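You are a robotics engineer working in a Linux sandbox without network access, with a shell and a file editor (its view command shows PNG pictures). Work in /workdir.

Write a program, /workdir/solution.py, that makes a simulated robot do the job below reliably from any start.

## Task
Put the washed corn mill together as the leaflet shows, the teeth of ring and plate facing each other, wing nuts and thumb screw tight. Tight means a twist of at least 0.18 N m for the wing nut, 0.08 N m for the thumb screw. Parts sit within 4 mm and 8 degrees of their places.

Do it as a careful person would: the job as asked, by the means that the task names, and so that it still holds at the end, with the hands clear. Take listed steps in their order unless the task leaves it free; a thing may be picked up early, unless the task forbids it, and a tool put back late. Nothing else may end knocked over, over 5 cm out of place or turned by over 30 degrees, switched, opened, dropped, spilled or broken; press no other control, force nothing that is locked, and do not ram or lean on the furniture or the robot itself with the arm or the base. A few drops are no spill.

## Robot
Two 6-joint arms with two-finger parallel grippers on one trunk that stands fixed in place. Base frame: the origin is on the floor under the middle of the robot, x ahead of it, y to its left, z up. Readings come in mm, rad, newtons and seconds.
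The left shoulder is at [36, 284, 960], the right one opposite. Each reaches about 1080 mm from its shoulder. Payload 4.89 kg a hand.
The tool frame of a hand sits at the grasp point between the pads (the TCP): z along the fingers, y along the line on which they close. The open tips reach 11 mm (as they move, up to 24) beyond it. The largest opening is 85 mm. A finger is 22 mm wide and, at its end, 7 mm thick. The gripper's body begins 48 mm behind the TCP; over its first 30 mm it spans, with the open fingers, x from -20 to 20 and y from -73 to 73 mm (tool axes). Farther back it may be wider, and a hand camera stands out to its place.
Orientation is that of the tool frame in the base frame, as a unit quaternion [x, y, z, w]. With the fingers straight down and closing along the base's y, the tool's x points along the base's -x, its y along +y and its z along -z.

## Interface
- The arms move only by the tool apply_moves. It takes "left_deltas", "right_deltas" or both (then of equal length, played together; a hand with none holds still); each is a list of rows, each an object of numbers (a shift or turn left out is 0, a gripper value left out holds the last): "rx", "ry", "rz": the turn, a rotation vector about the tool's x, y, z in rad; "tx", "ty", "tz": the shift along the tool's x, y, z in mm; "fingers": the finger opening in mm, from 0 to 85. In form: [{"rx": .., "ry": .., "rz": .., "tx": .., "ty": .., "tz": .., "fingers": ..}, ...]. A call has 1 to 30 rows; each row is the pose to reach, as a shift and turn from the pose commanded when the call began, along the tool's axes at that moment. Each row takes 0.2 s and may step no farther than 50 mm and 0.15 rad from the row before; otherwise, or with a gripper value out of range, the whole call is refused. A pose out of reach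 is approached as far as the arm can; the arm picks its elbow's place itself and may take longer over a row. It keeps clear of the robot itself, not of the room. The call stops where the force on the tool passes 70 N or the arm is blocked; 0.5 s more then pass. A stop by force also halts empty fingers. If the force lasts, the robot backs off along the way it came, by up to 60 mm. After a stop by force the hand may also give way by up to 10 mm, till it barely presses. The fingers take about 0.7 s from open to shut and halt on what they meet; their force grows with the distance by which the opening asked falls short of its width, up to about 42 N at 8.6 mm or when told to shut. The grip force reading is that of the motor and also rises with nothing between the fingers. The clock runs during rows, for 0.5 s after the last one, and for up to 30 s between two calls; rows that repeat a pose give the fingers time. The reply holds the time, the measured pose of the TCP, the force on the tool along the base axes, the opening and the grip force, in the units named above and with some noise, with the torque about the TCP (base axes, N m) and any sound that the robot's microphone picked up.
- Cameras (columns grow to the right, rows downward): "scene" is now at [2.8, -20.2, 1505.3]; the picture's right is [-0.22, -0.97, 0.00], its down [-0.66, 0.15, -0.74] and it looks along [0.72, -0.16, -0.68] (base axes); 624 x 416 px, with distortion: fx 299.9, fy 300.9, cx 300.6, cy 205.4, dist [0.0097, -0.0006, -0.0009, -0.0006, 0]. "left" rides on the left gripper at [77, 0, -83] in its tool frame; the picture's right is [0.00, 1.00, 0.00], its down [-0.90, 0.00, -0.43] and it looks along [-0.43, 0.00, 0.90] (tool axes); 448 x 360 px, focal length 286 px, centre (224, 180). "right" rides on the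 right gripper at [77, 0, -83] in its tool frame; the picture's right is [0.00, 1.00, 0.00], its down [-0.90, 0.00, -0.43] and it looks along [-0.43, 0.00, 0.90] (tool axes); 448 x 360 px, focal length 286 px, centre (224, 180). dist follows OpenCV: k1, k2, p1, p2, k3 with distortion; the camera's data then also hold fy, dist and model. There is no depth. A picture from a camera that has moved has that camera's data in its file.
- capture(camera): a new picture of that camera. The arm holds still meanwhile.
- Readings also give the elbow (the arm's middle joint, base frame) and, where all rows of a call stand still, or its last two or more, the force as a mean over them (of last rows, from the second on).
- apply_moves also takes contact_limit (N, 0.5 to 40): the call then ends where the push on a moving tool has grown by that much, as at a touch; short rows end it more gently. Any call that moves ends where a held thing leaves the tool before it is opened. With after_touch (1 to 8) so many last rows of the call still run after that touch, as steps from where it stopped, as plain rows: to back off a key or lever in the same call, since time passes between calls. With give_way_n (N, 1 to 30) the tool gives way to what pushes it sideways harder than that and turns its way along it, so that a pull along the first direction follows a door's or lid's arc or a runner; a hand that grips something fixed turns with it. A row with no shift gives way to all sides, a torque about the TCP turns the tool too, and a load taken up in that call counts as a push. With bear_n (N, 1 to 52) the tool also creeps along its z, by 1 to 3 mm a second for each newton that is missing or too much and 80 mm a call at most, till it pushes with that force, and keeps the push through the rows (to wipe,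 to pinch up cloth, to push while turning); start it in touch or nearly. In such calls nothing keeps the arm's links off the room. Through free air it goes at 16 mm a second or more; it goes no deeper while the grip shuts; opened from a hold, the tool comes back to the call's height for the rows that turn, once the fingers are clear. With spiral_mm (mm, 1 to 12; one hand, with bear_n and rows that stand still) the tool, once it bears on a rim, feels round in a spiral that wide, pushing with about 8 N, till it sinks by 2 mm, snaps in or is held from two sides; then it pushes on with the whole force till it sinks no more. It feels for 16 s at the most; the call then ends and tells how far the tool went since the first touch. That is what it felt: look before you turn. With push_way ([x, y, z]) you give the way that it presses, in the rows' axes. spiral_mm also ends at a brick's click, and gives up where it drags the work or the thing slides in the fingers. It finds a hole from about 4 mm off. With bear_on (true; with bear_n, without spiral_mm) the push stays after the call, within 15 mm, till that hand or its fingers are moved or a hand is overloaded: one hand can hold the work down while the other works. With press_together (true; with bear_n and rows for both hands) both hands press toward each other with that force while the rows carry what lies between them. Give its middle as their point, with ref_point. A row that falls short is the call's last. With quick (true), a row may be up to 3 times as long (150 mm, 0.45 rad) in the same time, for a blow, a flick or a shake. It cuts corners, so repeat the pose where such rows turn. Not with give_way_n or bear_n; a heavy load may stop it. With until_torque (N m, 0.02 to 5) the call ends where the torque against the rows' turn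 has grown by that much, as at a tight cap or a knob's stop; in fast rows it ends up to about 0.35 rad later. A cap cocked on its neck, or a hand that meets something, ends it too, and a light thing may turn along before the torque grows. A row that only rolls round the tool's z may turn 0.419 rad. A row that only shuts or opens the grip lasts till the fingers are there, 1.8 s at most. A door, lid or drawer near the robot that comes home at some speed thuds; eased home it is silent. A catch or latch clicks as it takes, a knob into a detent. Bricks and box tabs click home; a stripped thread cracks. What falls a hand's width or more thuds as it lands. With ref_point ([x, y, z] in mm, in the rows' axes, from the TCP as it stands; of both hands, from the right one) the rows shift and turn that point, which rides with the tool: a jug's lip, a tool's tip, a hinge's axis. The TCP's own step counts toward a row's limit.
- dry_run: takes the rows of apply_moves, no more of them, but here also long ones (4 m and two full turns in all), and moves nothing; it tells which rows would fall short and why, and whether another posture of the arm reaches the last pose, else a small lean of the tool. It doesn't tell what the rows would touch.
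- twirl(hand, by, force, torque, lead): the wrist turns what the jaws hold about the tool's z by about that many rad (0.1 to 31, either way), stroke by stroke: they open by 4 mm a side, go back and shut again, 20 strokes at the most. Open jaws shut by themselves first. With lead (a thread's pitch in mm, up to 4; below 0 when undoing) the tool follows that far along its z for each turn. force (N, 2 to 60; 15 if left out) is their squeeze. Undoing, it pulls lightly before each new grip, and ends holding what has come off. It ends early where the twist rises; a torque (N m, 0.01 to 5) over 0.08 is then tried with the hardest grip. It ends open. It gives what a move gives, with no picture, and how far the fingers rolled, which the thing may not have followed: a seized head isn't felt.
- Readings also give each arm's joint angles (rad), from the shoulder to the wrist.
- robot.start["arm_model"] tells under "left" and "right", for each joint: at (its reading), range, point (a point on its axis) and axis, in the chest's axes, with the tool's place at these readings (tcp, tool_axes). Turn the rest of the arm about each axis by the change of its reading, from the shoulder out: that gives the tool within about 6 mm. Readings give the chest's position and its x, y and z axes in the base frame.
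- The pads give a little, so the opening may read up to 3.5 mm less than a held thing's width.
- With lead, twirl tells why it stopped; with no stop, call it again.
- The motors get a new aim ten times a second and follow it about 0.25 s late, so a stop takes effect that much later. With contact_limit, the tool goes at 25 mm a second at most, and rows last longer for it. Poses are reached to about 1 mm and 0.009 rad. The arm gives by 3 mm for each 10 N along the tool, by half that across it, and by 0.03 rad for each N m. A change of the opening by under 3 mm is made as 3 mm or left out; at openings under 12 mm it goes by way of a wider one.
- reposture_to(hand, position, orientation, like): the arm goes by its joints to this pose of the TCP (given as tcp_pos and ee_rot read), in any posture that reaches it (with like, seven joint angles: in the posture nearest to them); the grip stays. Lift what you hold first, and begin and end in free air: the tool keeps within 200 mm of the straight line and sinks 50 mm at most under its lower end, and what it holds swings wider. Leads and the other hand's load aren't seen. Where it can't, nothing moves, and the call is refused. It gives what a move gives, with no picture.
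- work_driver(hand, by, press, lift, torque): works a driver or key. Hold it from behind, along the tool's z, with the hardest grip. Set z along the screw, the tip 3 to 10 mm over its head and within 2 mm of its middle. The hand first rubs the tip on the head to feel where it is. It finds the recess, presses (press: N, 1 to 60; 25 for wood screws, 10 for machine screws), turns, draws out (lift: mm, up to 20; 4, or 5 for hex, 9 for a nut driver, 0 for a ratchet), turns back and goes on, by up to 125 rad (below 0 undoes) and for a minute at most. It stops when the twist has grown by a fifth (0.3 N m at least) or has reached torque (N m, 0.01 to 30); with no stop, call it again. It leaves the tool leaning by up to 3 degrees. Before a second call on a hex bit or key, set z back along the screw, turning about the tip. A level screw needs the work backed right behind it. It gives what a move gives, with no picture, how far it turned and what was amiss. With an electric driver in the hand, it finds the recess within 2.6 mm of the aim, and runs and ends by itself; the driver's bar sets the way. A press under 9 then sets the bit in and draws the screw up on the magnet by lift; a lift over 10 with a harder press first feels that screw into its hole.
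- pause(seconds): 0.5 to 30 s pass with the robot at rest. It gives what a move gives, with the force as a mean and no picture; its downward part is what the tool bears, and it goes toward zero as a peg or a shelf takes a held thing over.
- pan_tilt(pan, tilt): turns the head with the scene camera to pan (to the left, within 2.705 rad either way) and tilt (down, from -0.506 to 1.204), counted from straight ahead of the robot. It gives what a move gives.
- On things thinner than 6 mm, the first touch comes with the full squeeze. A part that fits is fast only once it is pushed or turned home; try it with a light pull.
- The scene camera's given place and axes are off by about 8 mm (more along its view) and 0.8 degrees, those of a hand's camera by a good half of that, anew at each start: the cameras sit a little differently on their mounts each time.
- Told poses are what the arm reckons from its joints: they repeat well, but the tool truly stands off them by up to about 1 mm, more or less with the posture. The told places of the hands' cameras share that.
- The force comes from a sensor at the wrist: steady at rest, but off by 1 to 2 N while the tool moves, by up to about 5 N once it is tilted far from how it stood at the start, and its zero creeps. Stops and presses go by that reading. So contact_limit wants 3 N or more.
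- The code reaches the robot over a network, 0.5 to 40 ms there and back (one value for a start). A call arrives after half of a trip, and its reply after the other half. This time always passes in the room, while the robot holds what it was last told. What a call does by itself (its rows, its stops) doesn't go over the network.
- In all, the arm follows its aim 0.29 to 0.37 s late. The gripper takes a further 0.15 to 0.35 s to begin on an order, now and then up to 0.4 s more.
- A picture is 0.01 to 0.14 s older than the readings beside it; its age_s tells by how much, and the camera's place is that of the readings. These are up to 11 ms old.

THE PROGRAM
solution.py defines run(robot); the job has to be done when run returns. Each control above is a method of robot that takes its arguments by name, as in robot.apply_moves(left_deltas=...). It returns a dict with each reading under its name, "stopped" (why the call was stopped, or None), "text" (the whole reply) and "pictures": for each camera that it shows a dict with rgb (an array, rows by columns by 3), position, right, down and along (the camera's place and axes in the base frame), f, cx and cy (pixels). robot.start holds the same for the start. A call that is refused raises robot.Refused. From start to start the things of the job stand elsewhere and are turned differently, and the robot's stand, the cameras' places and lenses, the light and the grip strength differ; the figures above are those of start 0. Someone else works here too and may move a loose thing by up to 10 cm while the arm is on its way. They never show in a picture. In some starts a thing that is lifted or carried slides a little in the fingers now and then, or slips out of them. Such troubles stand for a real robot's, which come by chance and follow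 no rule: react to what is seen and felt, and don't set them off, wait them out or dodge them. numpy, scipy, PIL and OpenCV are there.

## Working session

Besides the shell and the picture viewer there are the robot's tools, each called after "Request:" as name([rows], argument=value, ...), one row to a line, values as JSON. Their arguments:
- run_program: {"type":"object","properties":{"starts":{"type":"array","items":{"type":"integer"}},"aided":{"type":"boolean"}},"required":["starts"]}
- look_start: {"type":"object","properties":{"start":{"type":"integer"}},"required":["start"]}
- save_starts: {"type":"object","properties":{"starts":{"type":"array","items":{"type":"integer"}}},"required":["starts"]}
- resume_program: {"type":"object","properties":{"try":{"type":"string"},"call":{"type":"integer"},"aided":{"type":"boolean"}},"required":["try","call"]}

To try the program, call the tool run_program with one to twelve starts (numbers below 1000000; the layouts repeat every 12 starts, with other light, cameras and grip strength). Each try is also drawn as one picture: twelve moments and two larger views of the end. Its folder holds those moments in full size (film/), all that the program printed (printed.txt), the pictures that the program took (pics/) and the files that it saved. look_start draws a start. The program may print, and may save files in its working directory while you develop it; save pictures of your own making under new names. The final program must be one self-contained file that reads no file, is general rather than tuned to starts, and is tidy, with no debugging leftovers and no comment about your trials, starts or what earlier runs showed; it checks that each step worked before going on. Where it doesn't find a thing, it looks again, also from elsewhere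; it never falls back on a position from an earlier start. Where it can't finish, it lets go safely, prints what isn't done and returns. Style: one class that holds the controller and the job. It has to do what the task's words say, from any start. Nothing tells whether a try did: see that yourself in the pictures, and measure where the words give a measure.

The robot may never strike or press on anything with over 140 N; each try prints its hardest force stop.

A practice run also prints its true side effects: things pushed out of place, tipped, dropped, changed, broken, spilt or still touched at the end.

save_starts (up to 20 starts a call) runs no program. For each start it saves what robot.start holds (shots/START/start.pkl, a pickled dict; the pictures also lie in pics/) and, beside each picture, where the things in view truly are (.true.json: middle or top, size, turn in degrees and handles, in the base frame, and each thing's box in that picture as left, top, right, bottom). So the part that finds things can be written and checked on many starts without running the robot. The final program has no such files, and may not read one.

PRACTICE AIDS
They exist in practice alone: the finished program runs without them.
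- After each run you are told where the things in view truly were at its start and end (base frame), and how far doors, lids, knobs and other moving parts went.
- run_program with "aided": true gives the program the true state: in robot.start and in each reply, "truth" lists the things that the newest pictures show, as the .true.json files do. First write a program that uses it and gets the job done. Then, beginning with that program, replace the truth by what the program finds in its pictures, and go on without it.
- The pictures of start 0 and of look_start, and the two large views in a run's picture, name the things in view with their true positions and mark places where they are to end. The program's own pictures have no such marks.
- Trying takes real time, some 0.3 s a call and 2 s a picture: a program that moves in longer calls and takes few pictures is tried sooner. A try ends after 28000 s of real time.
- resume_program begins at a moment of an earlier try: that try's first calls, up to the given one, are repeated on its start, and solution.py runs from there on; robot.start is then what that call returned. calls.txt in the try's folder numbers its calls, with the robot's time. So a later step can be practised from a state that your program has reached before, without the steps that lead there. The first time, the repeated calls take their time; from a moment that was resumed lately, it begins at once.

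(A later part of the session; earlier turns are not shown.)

```bash
cd /workdir && cat src/d_*.py
```

```text
# ---------------------------------------------------------------------------------------- vision

LIKE_ENOUGH, SHOWN_ENOUGH = 0.17, 0.25


def make_view(data):
    """A picture without distortion, with its camera."""
    matrix = np.array([[data["f"], 0, data["cx"] - 0.5],
                       [0, data.get("fy", data["f"]), data["cy"] - 0.5], [0, 0, 1]])
    rgb = np.asarray(data["rgb"], np.float32)
    if data.get("dist") is not None:
        rgb = cv2.undistort(rgb, matrix, np.asarray(data["dist"], float))
    axes = Rotation.from_matrix(np.c_[data["right"], data["down"], data["along"]]).as_matrix()
    return SimpleNamespace(image=cv2.GaussianBlur(rgb, (0, 0), 0.6), matrix=matrix,
                           pose=pose(axes, data["position"]), hand=None)


def pixels_of(view, seen):
    """The pixels of points that are given in the camera's frame."""
    seen = seen @ view.matrix.T
    return seen[..., :2] / np.maximum(seen[..., 2:], 1.0)


def project(view, points):
    return pixels_of(view, (points - view.pose[:3, 3]) @ view.pose[:3, :3])


def rays_of(view, pixels):
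    """Unit rays through pixels, in the camera's frame."""
    return unit(np.insert(np.asarray(pixels, float), 2, 1, axis=-1) @ np.linalg.inv(view.matrix).T)


def on_level(view, pixels, height):
    rays = rays_of(view, pixels) @ view.pose[:3, :3].T
    return view.pose[:3, 3] + rays * (height - view.pose[2, 3]) / np.minimum(rays[..., 2:], -1e-3)


def in_picture(view, pixels, border=3):
    size = np.array(view.image.shape[1::-1])
    return np.all((pixels > border) & (pixels < size - 1 - border), axis=-1)


def sample(image, pixels):
    """An image's values at an array (rows by columns by 2) of pixels."""
    return cv2.remap(image, pixels.astype(np.float32), None, cv2.INTER_LINEAR,
                     borderMode=cv2.BORDER_REPLICATE)


def behind_fingers(view, seen):
    """Which points, given in a hand camera's frame, its own fingers hide."""
    points, eye = apply(view.mount, seen), view.mount[:3, 3]
    hidden = np.zeros(len(seen), bool)
    for finger in finger_poses(view.opening):
        local = inverse(finger)
        hidden |= hidden_by(FINGER, apply(local, eye), apply(local, points))
    return hidden


def outline(view, shape, seen_at, blockers=(), most=400):
    """The visible edges of a solid at a pose in the camera's frame: points, tangents, lengths."""
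    eye = inverse(seen_at)[:3, 3]
    facing = np.einsum("ijk,ik->ij", shape.normals, eye - shape.points) > 0
    index = np.nonzero((facing[:, 0] != facing[:, 1]) | (shape.sharp & facing[:, 0]) | shape.rim)[0]
    index = index[in_picture(view, pixels_of(view, apply(seen_at, shape.points[index])))]
    stride = len(index) // (2 * most) + 1
    index = index[::stride]
    index = index[~hidden_by(shape, eye, shape.points[index])]
    seen = apply(seen_at, shape.points[index])
    hidden = behind_fingers(view, seen) if view.hand else seen[:, 2] < 0
    for blocker, where in blockers:
        local = inverse(where) @ view.pose
        hidden |= hidden_by(blocker, local[:3, 3], apply(local, seen))
    index, seen = index[~hidden], seen[~hidden]
    pixels = pixels_of(view, seen)
    along = pixels_of(view, seen + shape.tangents[index] @ seen_at[:3, :3].T) - pixels
    return SimpleNamespace(points=shape.points[index], pixels=pixels,
                           normals=unit(along)[:, ::-1] * (1, -1),
                           lengths=norm(along) * shape.lengths[index] * stride)


def edges_across(view, marks, reach):
    """For each outline point: the offsets of the picture's edges across it, and their strengths."""
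    offsets = np.arange(-np.ceil(reach) - 2, np.ceil(reach) + 3)
    profile = sample(view.image, marks.pixels[:, None] + offsets[:, None] * marks.normals[:, None])
    change, colour = profile[:, 2:] - profile[:, :-2], profile[:, 2:] + profile[:, :-2] + 40
    brighter = np.einsum("ijk,ijk->ij", change, unit(colour))
    slope = np.sqrt(np.maximum(9 * norm(change) ** 2 - 8 * brighter ** 2, 1e-6))
    before, peak, after = slope[:, :-2], slope[:, 1:-1], slope[:, 2:]
    is_peak = (peak >= before) & (peak > after)
    between = 0.5 * (before - after) / np.where(is_peak, before - 2 * peak + after, -np.inf)
    contrast = (2 * peak / norm(colour[:, 1:-1])) ** 2
    return offsets[2:-2] + between, is_peak * contrast / (contrast + 0.16 ** 2)


def edge_support(view, marks, spread=0.8):
    """For each outline point: how well the picture shows an edge there, from 0 to 1."""
    if not len(marks.points):
        return np.zeros(0)
    offsets, strengths = edges_across(view, marks, 2.5 * spread)
    return (strengths * np.exp(-0.5 * (offsets / spread) ** 2)).max(axis=1)


def support(shape, where, views, blockers=()):
    """The share of a solid's outline that pictures show as edges."""
    shown = whole = 0.0
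    for view in views:
        marks = outline(view, shape, inverse(view.pose) @ where, blockers)
        shown += edge_support(view, marks) @ marks.lengths
        whole += marks.lengths.sum()
    return shown / (whole + 10)


def fit_edges(sightings, doubt, spreads, start=0.0):
    """Adjusts parameters until outlines lie on the pictures' edges.

    A sighting is a view, a solid, a function from the parameters to the solid's pose in the
    camera's frame, and the things that may hide it. The parameters are zero, give or take
    their doubt. The search narrows through the spreads (pixels).
    """
    doubt = np.asarray(doubt, float)
    scaled = start / doubt
    for spread in spreads:
        rows = []
        for view, shape, place, blockers in sightings:
            marks = outline(view, shape, place(scaled * doubt), blockers)
            if len(marks.points) < 5:
                continue
            nudged = [pixels_of(view, apply(place((scaled + nudge) * doubt), marks.points))
                      for nudge in 1e-3 * np.eye(len(doubt))]
            slopes = np.einsum("pij,ij->ip", nudged - marks.pixels, marks.normals) / 1e-3
            rows.append((slopes, marks.lengths, *edges_across(view, marks, 2.5 * spread + 1)))
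        if not rows:
            break
        slopes, lengths, offsets, strengths = map(np.concatenate, zip(*rows))
        step = np.zeros(len(doubt))
        for _ in range(8):
            misses = offsets - (slopes @ step)[:, None]
            odds = strengths ** 2 * np.exp(-0.5 * (misses / spread) ** 2)
            odds *= (lengths / (odds.sum(axis=1) + 0.1) / (8 * spread ** 2))[:, None]
            step = np.linalg.solve(slopes.T * odds.sum(axis=1) @ slopes + np.eye(len(doubt)),
                                   slopes.T @ (odds * offsets).sum(axis=1) - scaled)
        scaled += step
    return scaled * doubt


def grid_of(*ranges):
    return np.stack(np.meshgrid(*ranges, indexing="ij"), axis=-1)


def find_bench(view, cell=6.0):
    """Matches the pattern of the pale boards on the table. Gives its likeness and the bench."""
    floor = grid_of(np.arange(0, 1700, cell), np.arange(-1400, 1400, cell), [TABLE_TOP + 8])[:, :, 0]
    pixels = project(view, floor)
    red, green, blue = np.log(sample(view.image, pixels) + 8).transpose(2, 0, 1)
    pine = np.minimum(green - blue, 0.6) + green - red + 0.15 * green
    pine = np.clip(pine - cv2.GaussianBlur(pine, (0, 0), 40 / cell), -0.1, 0.1) / 0.1
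    pine *= in_picture(view, pixels)
    steps = np.arange(-70, 71) * cell
    around, best = grid_of(steps, steps), (-1, None)
    low, high = np.transpose(FLOORS, (2, 0, 1))[:, :, :2]
    for yaw in np.arange(-80, 81, 2) * DEG:
        local = around @ spin(2, yaw)[:2, :2]
        beyond = box_distance(local[:, :, None], low, high).min(axis=2)
        pattern = (np.abs(beyond) < 24) * -np.sign(beyond).astype(np.float32)
        likeness = cv2.matchTemplate(pine, pattern, cv2.TM_CCORR) / np.abs(pattern).sum()
        row, column = np.unravel_index(likeness.argmax(), likeness.shape)
        if likeness.max() > best[0]:
            best = likeness.max(), pose(spin(2, yaw), floor[row + 70, column + 70] - 8 * Z)
    return best


def find_leaflet(views, bench):
    """The pose of the mill's leaflet in the bench frame: where its frame is white against dark."""
    along, up = np.linspace(-195, 195, 14), np.linspace(15, 280, 8)
    rim = np.array([(0, y, z) for y in along for z in (0, 297)]
                   + [(0, y, z) for y in (-210, 210) for z in up])
    inward = 7 * (np.sign(np.clip(rim, (0, -200, 10), (0, 200, 290)) - rim))
    feet = grid_of(np.arange(80, 380, 6), np.arange(-420, -100, 6), [0]).reshape(-1, 1, 3)
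    whites, best = [np.log(view.image.min(axis=2) + 8) for view in views], (-np.inf, None)
    for yaw in np.arange(-34, 35, 2) * DEG:
        leaning = turn(yaw * Z) @ turn(LEAFLET_LEAN * Y)
        edges = [apply(bench, feet + apply(leaning, edge)) for edge in (rim + inward, rim - inward)]
        contrast = 0.0
        for view, white in zip(views, whites):
            inside, outside = (project(view, edge) for edge in edges)
            step = np.clip(sample(white, inside) - sample(white, outside), -0.3, 0.3)
            contrast = contrast + (step * in_picture(view, inside)).mean(axis=1)
        if contrast.max() > best[0]:
            best = contrast.max(), shift(feet[contrast.argmax(), 0]) @ leaning
    return best[1]


def cover(view, corner_sets, grow=0):
    """The mask of the pixels that convex bodies, given by their corners, take up."""
    mask = np.zeros(view.image.shape[:2], np.uint8)
    for corners in corner_sets:
        seen = apply(inverse(view.pose), corners)
        if seen[:, 2].max() > 20:
            pixels = np.clip(pixels_of(view, np.maximum(seen, (-np.inf, -np.inf, 20))), -9e3, 9e3)
            cv2.fillConvexPoly(mask, cv2.convexHull(pixels.round().astype(np.int32)), 1)
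    return cv2.dilate(mask, np.ones((2 * grow + 1,) * 2, np.uint8)) > 0


def bodies(shape, where):
    return [apply(where, piece.corners) for piece in shape.pieces]


def read_paints(view, bench, room):
    """Notes in a view where loose parts can show, and how much each pixel looks like a paint."""
    tiles = grid_of(np.arange(-276, 200, 100), np.arange(-532, 400, 100), [0]).reshape(-1, 1, 3)
    hiding = [apply(inverse(local), corners_of(low[None], high[None]))
              for local, low, high in list(zip(*room))[2:6]]
    hiding += [p.corners for p in MILL.pieces + STANDS.pieces if p.middle[2] > 25 or p.paint != "pine"]
    fingers = [c for finger in finger_poses(view.opening) for c in bodies(FINGER, view.tool @ finger)]
    view.free = cover(view, apply(bench, tiles + BOX_CORNERS * (100, 100, 0)))
    view.free &= ~cover(view, [apply(bench, corners) for corners in hiding] + fingers, 2)
    red, green, blue = np.log(view.image + 6).transpose(2, 0, 1)
    ruddy, golden = red - green, green - blue
    wood = view.free & (red - blue > 0.15) & (green > 3.7) & (ruddy < 0.5)
    wood_ruddy, wood_golden, wood_light = (
        [np.median(channel[wood]) for channel in (ruddy, golden, green)] if wood.sum() > 2000
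        else (0.25, 0.3, 4.7))
    yellow = golden - ruddy - min(wood_golden - wood_ruddy, 0.17)
    grey = (0.55 * (wood_ruddy + wood_golden) - ruddy - golden) / 0.1
    glint = np.minimum((0.4 * wood_ruddy - ruddy) / 0.04, (yellow - 0.1) / 0.06)
    paints = {"steel": np.minimum(grey, (golden + 0.25) / 0.1),
              "iron": np.maximum(grey, np.minimum((wood_light - 0.7 - green) / 0.2, grey + 2.5)),
              "nylon": np.minimum(grey, (green - wood_light + 0.1) / 0.2),
              "brass": np.maximum((yellow - 0.33) / 0.1, glint),
              "red": np.minimum((ruddy - wood_ruddy - 0.14) / 0.08, (-yellow - 0.05) / 0.06),
              "blue": (-0.2 - golden) / 0.15}
    view.paints = {paint: np.clip(0.5 + 0.5 * value, 0, 1).astype(np.float32)
                   for paint, value in paints.items()}


def evidence(view, kind):
    """Per pixel: 1 where it has one of a part's paints, -1 where not, 0 where that can't be told."""
    painted = np.max([view.paints[paint] for paint in kind.paints], axis=0)
    return (2 * painted - 1) * view.free


def likely_spots(kind, views, bench, count):
    """The places in the work area where most of a part's main paint shows."""
    (near, right), (far, left) = WORK_AREA
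    floor = apply(bench, grid_of(np.arange(near, far, 3), np.arange(right, left, 3),
                                 [min(kind.shape.radius, 50) * 0.4])[:, :, 0])
    total, weights = 0.0, 0.2
    for view in views:
        pixels = project(view, floor)
        weight = sample(view.free.astype(np.float32), pixels) * in_picture(view, pixels)
        weight *= unit(view.pose[:3, 3] - floor)[..., 2] ** 4
        total, weights = total + weight * sample(view.paints[kind.paint], pixels), weights + weight
    heat, spots = cv2.GaussianBlur(total / weights, (0, 0), kind.shape.radius / 9), []
    while len(spots) < count and heat.max() > 0.06:
        spots.append(floor[np.unravel_index(heat.argmax(), heat.shape)])
        heat[norm(floor - spots[-1]) < min(1.3 * kind.shape.radius, 55)] = 0
    return spots


def best_views(views, spot, radius, count=3):
    """Near, steep and unhindered views of a spot that differ in their direction."""
    around = spot + grid_of(*[np.linspace(-0.7, 0.7, 5) * radius] * 2, [0])[:, :, 0]
    if not views:
        return []
    sights, worth = unit([view.pose[:3, 3] - spot for view in views]), []
    for view, sight in zip(views, sights):
        pixels = project(view, around)
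        shown = np.mean(sample(view.free.astype(np.float32), pixels) * in_picture(view, pixels))
        worth.append(shown ** 2 * sight[2] / norm(view.pose[:3, 3] - spot) ** 2 * (shown > 0.35))
    worth, chosen = np.array(worth), []
    while len(chosen) < count and worth.max() > 0:
        chosen.append(views[worth.argmax()])
        worth *= np.minimum(norm(sights - sights[worth.argmax()]), 0.5)
    return chosen


def floor_under(bench, points):
    """The height of the table or board under each point."""
    low, high = np.transpose(FLOORS, (2, 0, 1))
    over = box_distance(apply(inverse(bench), points)[..., None, :2], low[:, :2], high[:, :2]) < 0
    return bench[2, 3] + (over * high[:, 2]).max(axis=-1)


def set_on_floor(kind, where, bench):
    points = apply(where, kind.points)
    return shift((floor_under(bench, points) - points[:, 2]).max() * Z) @ where


def resting(kind, up, yaw, spot, bench):
    """A part's pose as it lies at a spot with one of its directions pointing up."""
    where = shift(spot) @ turn(yaw * Z) @ turn(swing(up, Z)) @ shift(-kind.shape.middle)
    return set_on_floor(kind, where, bench)


def difference(kind, a, b):
    """How far a part's rim moves from one pose to another, turns that don't show left aside."""
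    middle = kind.shape.middle
    axes = slice(2, 3) if kind.round else slice(0, 3)
    turned = min(norm(((a @ twin)[:3, axes] - b[:3, axes]).T).max() for twin in kind.twins)
    return norm(apply(a, middle) - apply(b, middle)) + turned * kind.shape.radius


def guesses(kind, spot, views, bench, count):
    """Resting poses near a spot whose silhouettes best cover the part's paints."""
    cell, half = kind.cell, int(1.3 * kind.shape.radius / kind.cell)
    steps = np.arange(-half - half // 2, half + half // 2 + 1) * cell
    floor = spot + grid_of(steps, steps, [0])[:, :, 0]
    patches = []
    for view in views:
        pixels = project(view, floor)
        soft = cv2.GaussianBlur(evidence(view, kind), (0, 0), 0.4 * cell)
        patches.append((sample(soft, pixels) + 0.4) * in_picture(view, pixels))
    found = []
    for up in kind.rests:
        yaws = 1 if kind.round and abs(up[2]) > 0.99 else 60 if kind.shape.radius > 65 else 24
        for yaw in np.arange(yaws) * 2 * np.pi / yaws:
            where, covered = resting(kind, up, yaw, spot, bench), 0.0
            for view, patch in zip(views, patches):
                eye = view.pose[:3, 3]
                rays = apply(where, kind.points) - eye
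                cells = (eye - spot + rays * (spot[2] - eye[2]) / rays[:, 2:])[:, :2] / cell
                silhouette = np.zeros((2 * half + 1,) * 2, np.float32)
                silhouette[tuple(np.clip(cells + half + 0.5, 0, 2 * half).astype(int).T)] = 1
                covered = covered + cv2.matchTemplate(patch, silhouette, cv2.TM_CCORR)
            row, column = np.unravel_index(covered.argmax(), covered.shape)
            found.append((covered.max(), up, yaw, floor[row + half, column + half]))
    chosen = []
    for covered, *lie in sorted(found, key=lambda item: -item[0]):
        where = resting(kind, *lie, bench)
        if covered <= 0 or len(chosen) == count:
            break
        if all(difference(kind, where, known) > 0.33 * kind.shape.radius for known in chosen):
            chosen.append(where)
    return chosen


def fit_pose(shape, where, views, doubt, spreads, blockers=(), pivot=None):
    """Adjusts a solid's pose to pictures. The doubt is along and about the pivot's axes."""
    pivot = shift(apply(where, shape.middle)) if pivot is None else pivot
    rest = inverse(pivot) @ where

    def place(x, view):
        return inverse(view.pose) @ pivot @ small_move(x) @ rest

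    sightings = [(view, shape, partial(place, view=view), blockers) for view in views]
    return pivot @ small_move(fit_edges(sightings, doubt, spreads)) @ rest


def stripes(kind, where, view):
    """How plainly the face of ring or plate that is turned to a camera shows teeth, 0 to 1."""
    front = apply(inverse(where), view.pose[:3, 3])[2] > 0
    angles = np.arange(192) * 2 * np.pi / 192
    circle = np.c_[24.5 * np.cos(angles), 24.5 * np.sin(angles), np.full(192, 6.6 * front)]
    light = np.log(sample(view.image, project(view, apply(where, circle))[None])[0, :, 1] + 20)
    waves = np.abs((np.diff(light, append=light[0]) * np.exp(24j * angles)).reshape(6, -1).mean(axis=1))
    return float(np.clip(np.median(waves) / 0.03 - 0.3, 0, 1))


def likeness(kind, where, views, blockers=()):
    """How well a part at a pose explains pictures, by edges, paint and teeth."""
    middle = apply(where, kind.shape.middle)
    shared, total, teeth = 0.0, 1.0, []
    for view in views:
        scale = view.matrix[0, 0] / norm(view.pose[:3, 3] - middle)
        own = np.zeros(view.free.shape, np.uint8)
        pixels = project(view, apply(where, skin(kind.shape)))
        own[tuple(pixels[in_picture(view, pixels)].round().astype(int).T[::-1])] = 1
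        own = cv2.morphologyEx(own, cv2.MORPH_CLOSE, np.ones((5, 5), np.uint8))
        around = cv2.dilate(own, np.ones((2 * int(10 * scale) + 1,) * 2, np.uint8)) * view.free > 0
        painted, own = (evidence(view, kind)[around] + 1) / 2, own[around] > 0
        shared, total = shared + 2 * painted[own].sum(), total + own.sum() + painted.sum()
        facing = unit(view.pose[:3, 3] - middle) @ where[:3, 2] * kind.teeth
        if abs(facing) > 0.4:
            teeth.append(abs(stripes(kind, where, view) - (facing < 0)))
    return (support(kind.shape, where, views, blockers) * shared / total
            * (0.5 + 0.5 * np.mean(teeth) if teeth else 1))


def recognise(kind, spot, views, bench, blockers, count=4, hunches=()):
    """The likeness and the pose of a part that is supposed to lie at a spot."""
    views, best = best_views(views, spot, kind.shape.radius), (0.0, None)
    for where in list(hunches) + guesses(kind, spot, views, bench, count) if views else ():
        lean = min(0.15, 4 / kind.shape.radius)
        spreads = (3, 2, 1.2, 0.8) if kind.shape.radius < 25 else (5, 3, 2, 1.2, 0.8)
        where = fit_pose(kind.shape, where, views, (4, 4, 2, lean, lean, 0.2), spreads, blockers)
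        best = max(best, (likeness(kind, where, views, blockers), where), key=lambda item: item[0])
    return best
```

```bash
cd /workdir && cat src/e_*.py src/f_*.py
```

```text
class Setback(Exception):
    """A step did not come out as it should."""


class MillAssembler:
    """Moves the arms, finds the parts and puts them together."""

    def __init__(self, robot):
        self.robot = robot
        self.state = dict(robot.start)
        self.random = np.random.default_rng(0)
        self.aim = {hand: self.tool(hand) for hand in HANDS}
        self.told_mount = {hand: inverse(self.tool(hand))
                           @ make_view(robot.start["pictures"][hand]).pose for hand in HANDS}
        self.mount = dict(self.told_mount)
        self.hands = []
        self.parts = leaflet_steps()
        self.hold = None
        self.bench = None
        self.room = None
        self.cloud = None

    # ------------------------------------------------------------------------------- readings

    def tool(self, hand):
        return pose(Rotation.from_quat(self.state[hand + "_ee_rot"]).as_matrix(),
                    self.state[hand + "_tcp_pos"])

    def joints(self, hand):
        return np.delete(self.state[hand + "_joint angles"], 2)

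    def side(self, hand):
        return 1 if self.joints(hand)[4] > 0 else -1

    def opening(self, hand):
        return float(np.clip(self.state[hand + "_gripper_width"], 0, OPEN + 0.5))

    def force(self, hand):
        return np.array(self.state[hand + "_contact_force"], float)

    def torque(self, hand):
        return np.array(self.state[hand + "_ft_torque"], float)

    # ------------------------------------------------------------------------------ clearance

    def room_distance(self, points):
        frames, low, high = self.room
        frames = frames @ inverse(self.bench)
        local = points @ frames[:, :3, :3].transpose(0, 2, 1) + frames[:, None, :3, 3]
        return box_distance(local, low[:, None], high[:, None]).min(axis=0)

    def arm_is_clear(self, hand, tool, chain, margin=20.0):
        balls = ARM_BLEND @ chain
        ends = apply(tool, [(0, 0, 0), (0, 45, -55), (0, -45, -55), (77, 0, -95)])
        if np.any(norm(balls[LONG_LINKS, None] - ends) < ARM_RADII[LONG_LINKS, None] + 60):
            return False
        others = (FOLDED_ARMS[other(hand)] if self.bench is not None
                  else arm_points(other(hand), self.joints(other(hand))))
        if norm(np.vstack([balls, ends])[:, None] - others).min() < 190:
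            return False
        if box_distance(np.vstack([balls[11:], ends])[:, None], *TRUNK).min() < 90:
            return False
        if self.bench is None:
            return True
        return bool(np.all(self.room_distance(balls) > ARM_RADII + 20)
                    and np.all(self.cloud.query(balls, distance_upper_bound=100)[0] > ARM_RADII + margin))

    def points_clearance(self, points, enough):
        return min(enough, self.room_distance(points).min(),
                   self.cloud.query(points, distance_upper_bound=enough)[0].min())

    def hand_clearance(self, tool, boxes, enough):
        """The hand's distance from the room and the things, up to what is enough."""
        low, high = boxes
        least = min(enough, self.room_distance(apply(tool, corners_of(low, high))).min())
        middles, radii = apply(tool, (low + high) / 2), norm(high - low) / 2 + enough
        near = self.cloud.query(middles, distance_upper_bound=radii.max())[0] < radii
        for box in np.nonzero(near)[0]:
            if least < 0:
                break
            points = self.cloud.data[self.cloud.query_ball_point(middles[box], radii[box])]
            points = (points - tool[:3, 3]) @ tool[:3, :3]
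            least = min(least, box_distance(points, low[box], high[box]).min())
        return least

    def may_travel(self, hand, joints, opening, load=None, margin=TRAVEL_MARGIN):
        """Whether a posture lies in free air. The load is given as points in the tool frame."""
        tool, chain = arm_chain(hand, joints)
        if not self.arm_is_clear(hand, tool, chain):
            return False
        if self.bench is None:
            return True
        boxes = hand_boxes(opening, opening)
        if apply(tool, corners_of(*boxes))[:, 2].min() < TRAVEL_HEIGHT + margin - TRAVEL_MARGIN:
            return False
        if load is not None:
            points = apply(tool, load)
            if (points[:, 2].min() < TRAVEL_HEIGHT + margin - TRAVEL_MARGIN
                    or self.points_clearance(points, margin) < margin):
                return False
        return self.hand_clearance(tool, boxes, margin) >= margin

    # ---------------------------------------------------------------------------------- moves

    def send(self, hand, tools, fingers=None, **options):
        """Plays tool poses as rows. Tells whether the hand got to the last one."""
        for first in range(0, len(tools), 30):
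            rows = [dict(zip(("tx", "ty", "tz", "rx", "ry", "rz"),
                             six_of(inverse(self.aim[hand]) @ tool).round(5).tolist()))
                    for tool in tools[first:first + 30]]
            if fingers is not None:
                rows[0]["fingers"] = float(np.clip(fingers, 0, OPEN))
            self.state = self.robot.apply_moves(**{hand + "_deltas": rows}, **options)
            if self.state["stopped"] or "out of reach" in self.state["text"]:
                self.aim[hand] = self.aim_after_stop(hand, tools[first:first + 30])
                return False
            self.aim[hand] = tools[first + len(rows) - 1]
        return True

    def aim_after_stop(self, hand, tools):
        """After a touch the commanded pose lies on the rows' line, else it is the measured one."""
        tool = self.tool(hand)
        if "on the row's line" not in self.state["text"]:
            return tool
        return min(polyline([self.aim[hand]] + tools, 0.2), key=lambda there: apart(there, tool))

    def follow(self, hand, waypoints, step=20.0, **options):
        """Moves the tool in straight lines."""
        return self.send(hand, polyline([self.aim[hand]] + waypoints, step), **options)

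    def set_fingers(self, hand, opening):
        self.send(hand, [self.aim[hand]], fingers=opening)

    def load(self, hand):
        """Points of the part that a hand holds, in its tool frame."""
        if self.hold is None or self.hold.hand != hand:
            return None
        return apply(self.hold.held, self.hold.part.kind.coarse)

    def leg_is_clear(self, hand, start, goal):
        opening, load = self.opening(hand), self.load(hand)
        for a, b in itertools.pairwise(legs(start, goal)):
            count = int(np.abs(b - a) @ JOINT_LEVER / 25) + 2
            for share in self.random.permutation(np.linspace(0, 1, count)[1:]):
                if not self.may_travel(hand, a + share * (b - a), opening, load):
                    return False
        return True

    def route(self, hand, start, goal):
        """Postures from start to goal with clear legs between them, grown from both ends."""
        if self.leg_is_clear(hand, start, goal):
            return [start, goal]
        trees = [[start]], [[goal]]
        for attempt in range(500):
            grown, facing = trees[attempt % 2], trees[1 - attempt % 2]
            path = grown[self.random.integers(len(grown))]
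            via = path[-1] + self.random.normal(size=6) * (0.1 + attempt / 400) / JOINT_WEIGHT ** 0.5
            via[1:3] += (FOLDED[1:3] - via[1:3]) * self.random.uniform(0, 0.5)
            via = np.clip(via, JOINT_LOW, JOINT_HIGH)
            if abs(via[4]) < 0.3 or not self.leg_is_clear(hand, path[-1], via):
                continue
            grown.append(path + [via])
            nearest = min(facing, key=lambda p: effort(p[-1], via))
            if self.leg_is_clear(hand, nearest[-1], via):
                whole = grown[-1] + nearest[::-1]
                return self.shortened(hand, whole[::-1] if attempt % 2 else whole)
        return None

    def shortened(self, hand, path):
        for skip in range(len(path) - 1, 1, -1):
            if self.leg_is_clear(hand, path[0], path[skip]):
                return path[:1] + self.shortened(hand, path[skip:])
        return path if len(path) < 3 else path[:1] + self.shortened(hand, path[1:])

    def travel(self, hand, goal):
        """Takes the arm to a posture through free air. Tells whether it got there."""
        path = self.route(hand, self.joints(hand), goal)
        if path is None:
            return False
        tools = [tool for leg in itertools.pairwise(path) for a, b in itertools.pairwise(legs(*leg))
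                 for tool in sweep(hand, a, b)]
        if not self.send(hand, tools + tools[-1:]):
            return False
        self.aim[hand] = tools[-1] @ small_move(0.5 * six_of(inverse(tools[-1]) @ self.tool(hand)))
        return True

    # -------------------------------------------------------------------------------- looking

    def picture(self, hand):
        data = self.robot.capture(camera=hand)["pictures"][hand]
        view = make_view(data)
        view.hand, view.opening = hand, self.opening(hand)
        view.tool = view.pose @ inverse(self.told_mount[hand])
        view.mount = self.mount[hand]
        view.pose = view.tool @ view.mount
        return view

    def viewpoint(self, hand, target, toward, distance, slack, size):
        """A clear posture in which the hand's camera sees a point from about a direction. Farther
        from the point than the size, nothing stands in the line of sight."""
        here, found = self.joints(hand), []
        for attempt in range(400):
            stray = self.random.normal(size=3) * slack * attempt / 800
            line_of_sight = -unit(toward + stray)
            camera = frame(line_of_sight, unit(self.random.normal(size=3)),
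                           target - distance * line_of_sight) @ turn(-0.1 * X)
            between = target - np.arange(size + 20, distance, 10)[:, None] * line_of_sight
            if np.any(self.cloud.query(between, distance_upper_bound=16)[0] < 16):
                continue
            for side in (1, -1):
                joints = joints_for(hand, camera @ inverse(CAMERA_MOUNT), side)
                if joints is not None:
                    cost = effort(here, joints) + 8 * angle_between(toward, -line_of_sight)
                    found.append((cost, joints))
        for _, joints in sorted(found, key=lambda item: item[0])[:150]:
            if self.may_travel(hand, joints, OPEN, margin=TRAVEL_MARGIN + 5):
                return joints
        return None

    def look(self, hand, target, toward, distance, slack=0.35, size=999.0):
        """A picture of a point from about a direction, or None if the hand cannot get there."""
        joints = self.viewpoint(hand, target, toward, distance, slack, size)
        if joints is None:
            return None
        self.take_turn(hand)
        if not self.travel(hand, joints):
            return None
        if self.opening(hand) < OPEN - 5:
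            self.set_fingers(hand, OPEN)
        return self.picture(hand)

    def nearest_hands(self, point, hands):
        return sorted(hands, key=lambda hand: norm(apply(MIRROR[hand], ARM_BASE) - point))

    def take_turn(self, hand):
        """Folds the other arm away so that this one has the table to itself."""
        if effort(self.joints(other(hand)), FOLDED) > 0.2 and not self.travel(other(hand), FOLDED):
            raise Setback(f"the {other(hand)} arm cannot get out of the way")

    def placed(self, without=None):
        """The solids on the bench with their poses."""
        return [(MILL, self.bench), (STANDS, self.bench)] + [
            (part.kind.shape, part.pose) for part in self.parts
            if part is not without and part.pose is not None]

    def map_obstacles(self, without=None):
        self.cloud = cKDTree(np.vstack([apply(where, skin(shape))
                                        for shape, where in self.placed(without)]))

    def find_mill(self):
        """Finds the bench with the head camera and confirms it with a hand camera."""
        for hand in HANDS:
            self.travel(hand, FOLDED)
            self.set_fingers(hand, OPEN)
        pan = self.state["head pan, tilt"][0]
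        for glance in (0, 0.5, -0.5, 1.0, -1.0):
            self.state = self.robot.pan_tilt(pan=pan + glance, tilt=0.7)
            scene = make_view(self.robot.capture(camera="scene")["pictures"]["scene"])
            score, self.bench = find_bench(scene)
            if score < 0.25:
                continue
            self.room = room_boxes(find_leaflet([scene], self.bench))
            self.map_obstacles()
            target = apply(self.bench, (-110, 0, 0))
            hand = self.nearest_hands(target, HANDS)[0]
            view = self.look(hand, target, self.bench[:3, :3] @ direction(2.6, 0.3), 430)
            if view is not None:
                score, self.bench = find_bench(view)
                if score > 0.25:
                    self.map_obstacles()
                    return view
            self.travel(hand, FOLDED)
        raise Setback("the mill is nowhere to be seen")

    def calibrate(self, views, spreads):
        """Fits the bench and the mounts of the hand cameras to pictures of the mill."""
        def mount(x, hand):
            return self.told_mount[hand] @ small_move(x[6 + 6 * HANDS.index(hand):][:6])

        def place(x, view):
            return inverse(view.tool @ mount(x, view.hand)) @ level @ small_move(x[:6])

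        level = pose(spin(2, turn_of(self.bench)[2]), (*self.bench[:2, 3], TABLE_TOP))
        start = np.concatenate([six_of(inverse(level) @ self.bench)] + [
            six_of(inverse(self.told_mount[hand]) @ self.mount[hand]) for hand in HANDS])
        sightings = [(view, shape, partial(place, view=view), ())
                     for view in views for shape in (MILL, STANDS)]
        x = fit_edges(sightings, [10, 10, 1, 1e-4, 1e-4, 0.02] + [3, 3, 6, 0.01, 0.01, 0.01] * 2,
                      spreads, start)
        self.bench = level @ small_move(x[:6])
        self.mount = {hand: mount(x, hand) for hand in HANDS}
        for view in views:
            view.mount = self.mount[view.hand]
            view.pose = view.tool @ view.mount

    def study_mill(self, hand, views):
        """Looks at the mill from all round to calibrate a hand's camera; adds to the views."""
        target, side = apply(self.bench, (0, -20, 120)), 1 if hand == "left" else -1
        for azimuth, lean in ((30, 15), (65, 55), (5, 62), (-50, 50)):
            toward = self.bench[:3, :3] @ direction(np.pi - side * azimuth * DEG, lean * DEG)
            view = self.look(hand, target, toward, 250)
            if view is not None:
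                views.append(view)
        own = [view for view in views if view.hand == hand]
        if len(own) >= 3:
            self.calibrate(views, (8, 6, 4, 3, 2, 1.5, 1, 0.7, 0.7))
            self.map_obstacles()
            print(hand, np.array([support(MILL, self.bench, [v]) for v in own]), six_of(self.bench), six_of(inverse(self.told_mount[hand]) @ self.mount[hand]) * [1, 1, 1, 57, 57, 57])  #DBG
            if support(MILL, self.bench, own) > 0.3:
                self.hands.append(hand)

    def scan(self, targets, toward=Z):
        """Pictures from above of points of the bench, each by the nearest hand."""
        views = []
        for hand in sorted(self.hands, key=lambda hand: -effort(self.joints(hand), FOLDED)):
            views += [self.look(hand, target, toward, 310, slack=0.6)
                      for target in apply(self.bench, targets)
                      if self.nearest_hands(target, self.hands)[0] == hand]
        return [view for view in views if view is not None]

    def get_bearings(self):
        views = [self.find_mill()]
        for hand in self.nearest_hands(self.bench[:3, 3], HANDS):
            self.study_mill(hand, views)
        if not self.hands:
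            raise Setback("no hand camera shows the mill clearly")
        self.room = room_boxes(find_leaflet(views, self.bench))
        self.find_in(views + self.scan(SCAN_POINTS))

    def sort_out(self, views, without=None):
        """Prepares views for a search by masking what is known."""
        for view in views:
            read_paints(view, self.bench, self.room)
            view.free &= ~cover(view, [body for item in self.placed(without)[2:]
                                       for body in bodies(*item)], 2)

    def find_in(self, views):
        """Looks in pictures for all parts whose place is not known."""
        self.sort_out(views)
        missing = [part for part in self.parts if part.pose is None]
        for part in sorted(missing, key=lambda part: SEARCH_ORDER.index(part.kind.name)):
            kind, found = part.kind, [(0.0, None)]
            if kind.name in STANDS_HOLD:
                where = self.bench @ STANDS_HOLD[kind.name]
                found = [recognise(kind, apply(where, kind.shape.middle), views, self.bench,
                                   self.placed()[:2], 0, [where])]
            if found[0][0] < LIKE_ENOUGH:
                count = {"brass": 5, "steel": 4}.get(kind.paint, 3)
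                found += [recognise(kind, spot, views, self.bench, self.placed()[:1])
                          for spot in likely_spots(kind, views, self.bench, count)]
            score, where = max(found, key=lambda item: item[0])
            print("found", kind.name, np.array([f[0] for f in found]), err(self, kind, where))  #DBG
            if score > LIKE_ENOUGH:
                part.pose = where
                for view in views:
                    view.free &= ~cover(view, bodies(kind.shape, where), 2)

    def search(self, part, near):
        """Scans the bench for a part, outward from a point, then again from other sides."""
        near = apply(inverse(self.bench), near) * (1, 1, 0)
        targets = [near] + sorted(SCAN_POINTS, key=lambda point: norm(point - near))
        for toward in (Z, direction(2.0, 0.6), direction(-2.0, 0.6)):
            for first in range(0, len(targets), 2):
                self.find_in(self.scan(targets[first:first + 2], self.bench[:3, :3] @ toward))
                if part.pose is not None:
                    return
        raise Setback(f"the {part.kind.name} is nowhere to be seen")

    def close_views(self, part):
        """Two near pictures of a part from different sides."""
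        kind, middle = part.kind, apply(part.pose, part.kind.shape.middle)
        upright = abs(part.pose[2, 2]) > 0.9
        axis = self.bench[:3, 0] if upright else part.pose[:3, 2]
        azimuth = np.arctan2(axis[1], axis[0]) + np.pi / 2 * (upright or not kind.teeth)
        views, lean = [], 0.7 if kind.teeth else 0.5
        for round_, lean in [(0, lean), (180, lean)] + [(round_, 1.05) for round_ in (90, 0, 45, 180, 270)]:
            toward = direction(azimuth + round_ * DEG, lean)
            for hand in self.nearest_hands(middle, self.hands):
                view = self.look(hand, middle, toward, 235, slack=1.2, size=kind.shape.radius)
                if view is not None:
                    views.append(view)
                    break
            if len(views) == 2:
                break
        return views

    def neighbours(self, part, point, reach=90):
        return [(shape, where) for shape, where in self.placed(part)
                if norm(apply(where, shape.middle) - point) < shape.radius + reach]

    def examine(self, part):
        """Measures a loose part's pose from close by, and searches for it if it is gone."""
        kind = part.kind
        for _ in range(4):
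            if part.pose is None:
                self.search(part, self.bench[:3, 3] if part.last_seen is None else part.last_seen)
            spot = part.last_seen = apply(part.pose, kind.shape.middle)
            self.map_obstacles()
            views = self.close_views(part)
            self.sort_out(views, part)
            hunches = [part.pose, turn(np.pi * Z, spot) @ part.pose]
            score, where = recognise(kind, spot, views, self.bench, self.neighbours(part, spot), 3, hunches)
            print("examined", kind.name, len(views), round(score, 2), err(self, kind, where))  #DBG
            [show(view, [(kind.shape, where)]) for view in views if where is not None]  #DBG
            part.pose = where if score > LIKE_ENOUGH else None
            if part.pose is None:
                self.find_in(views)
            elif norm(apply(where, kind.shape.middle) - spot) < 25:
                grounded = set_on_floor(kind, where, self.bench)
                part.pose = grounded if grounded[2, 3] > where[2, 3] - 2 else where
                return
        raise Setback(f"the {kind.name} cannot be made out")

    def inspect(self, part):
        """Measures a part that is near its seat, and notes whether it sits there."""
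        shape, (seat, out) = part.kind.shape, self.seat_of(part)
        self.map_obstacles()
        views, found = self.close_views(part), []
        blockers = self.neighbours(part, part.pose[:3, 3])
        for view in views:
            view.pose = inverse(self.drift(view, [(shape, part.pose)])) @ view.pose
        for along, angle in itertools.product((0, 4, -4), np.arange(6 if part.thread else 1) * 30 * DEG):
            where = fit_pose(shape, shift(along * out) @ part.pose @ turn(angle * Z), views,
                             [2] * 3 + [1.5 / shape.radius] * 3, (3, 2, 1.2, 0.8), blockers)
            found.append((support(shape, where, views, blockers) - 0.04 * bool(found), where))
        shown, where = max(found, key=lambda item: item[0])
        print("  inspect", len(views), round(found[0][0], 2), round(shown, 2), "mill", round(support(MILL, self.bench, views, self.placed()[1:]), 2), (where - seat)[:3, 3] @ self.bench[:3, :3], turn_of(where @ inverse(nearest_alike(part, seat, where))) / DEG, err(self, part.kind, where))  #DBG
        for view in views:  #DBG
            show(view, [(shape, where)], blockers)  #DBG
        absent(self, part, views)  #DBG
        off = (where - seat)[:3, 3]
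        tilt = norm(turn_of(where @ inverse(nearest_alike(part, seat, where))))
        there = shown > 0.66 * support(MILL, self.bench, views, self.placed()[1:])
        part.pose, part.last_seen = where if there else None, seat[:3, 3]
        part.fitted = (there and norm(off - (off @ out) * out) < 3.5 and tilt < 8 * DEG
                       and off @ out < (3 if part.tight else part.guided - 1))
```

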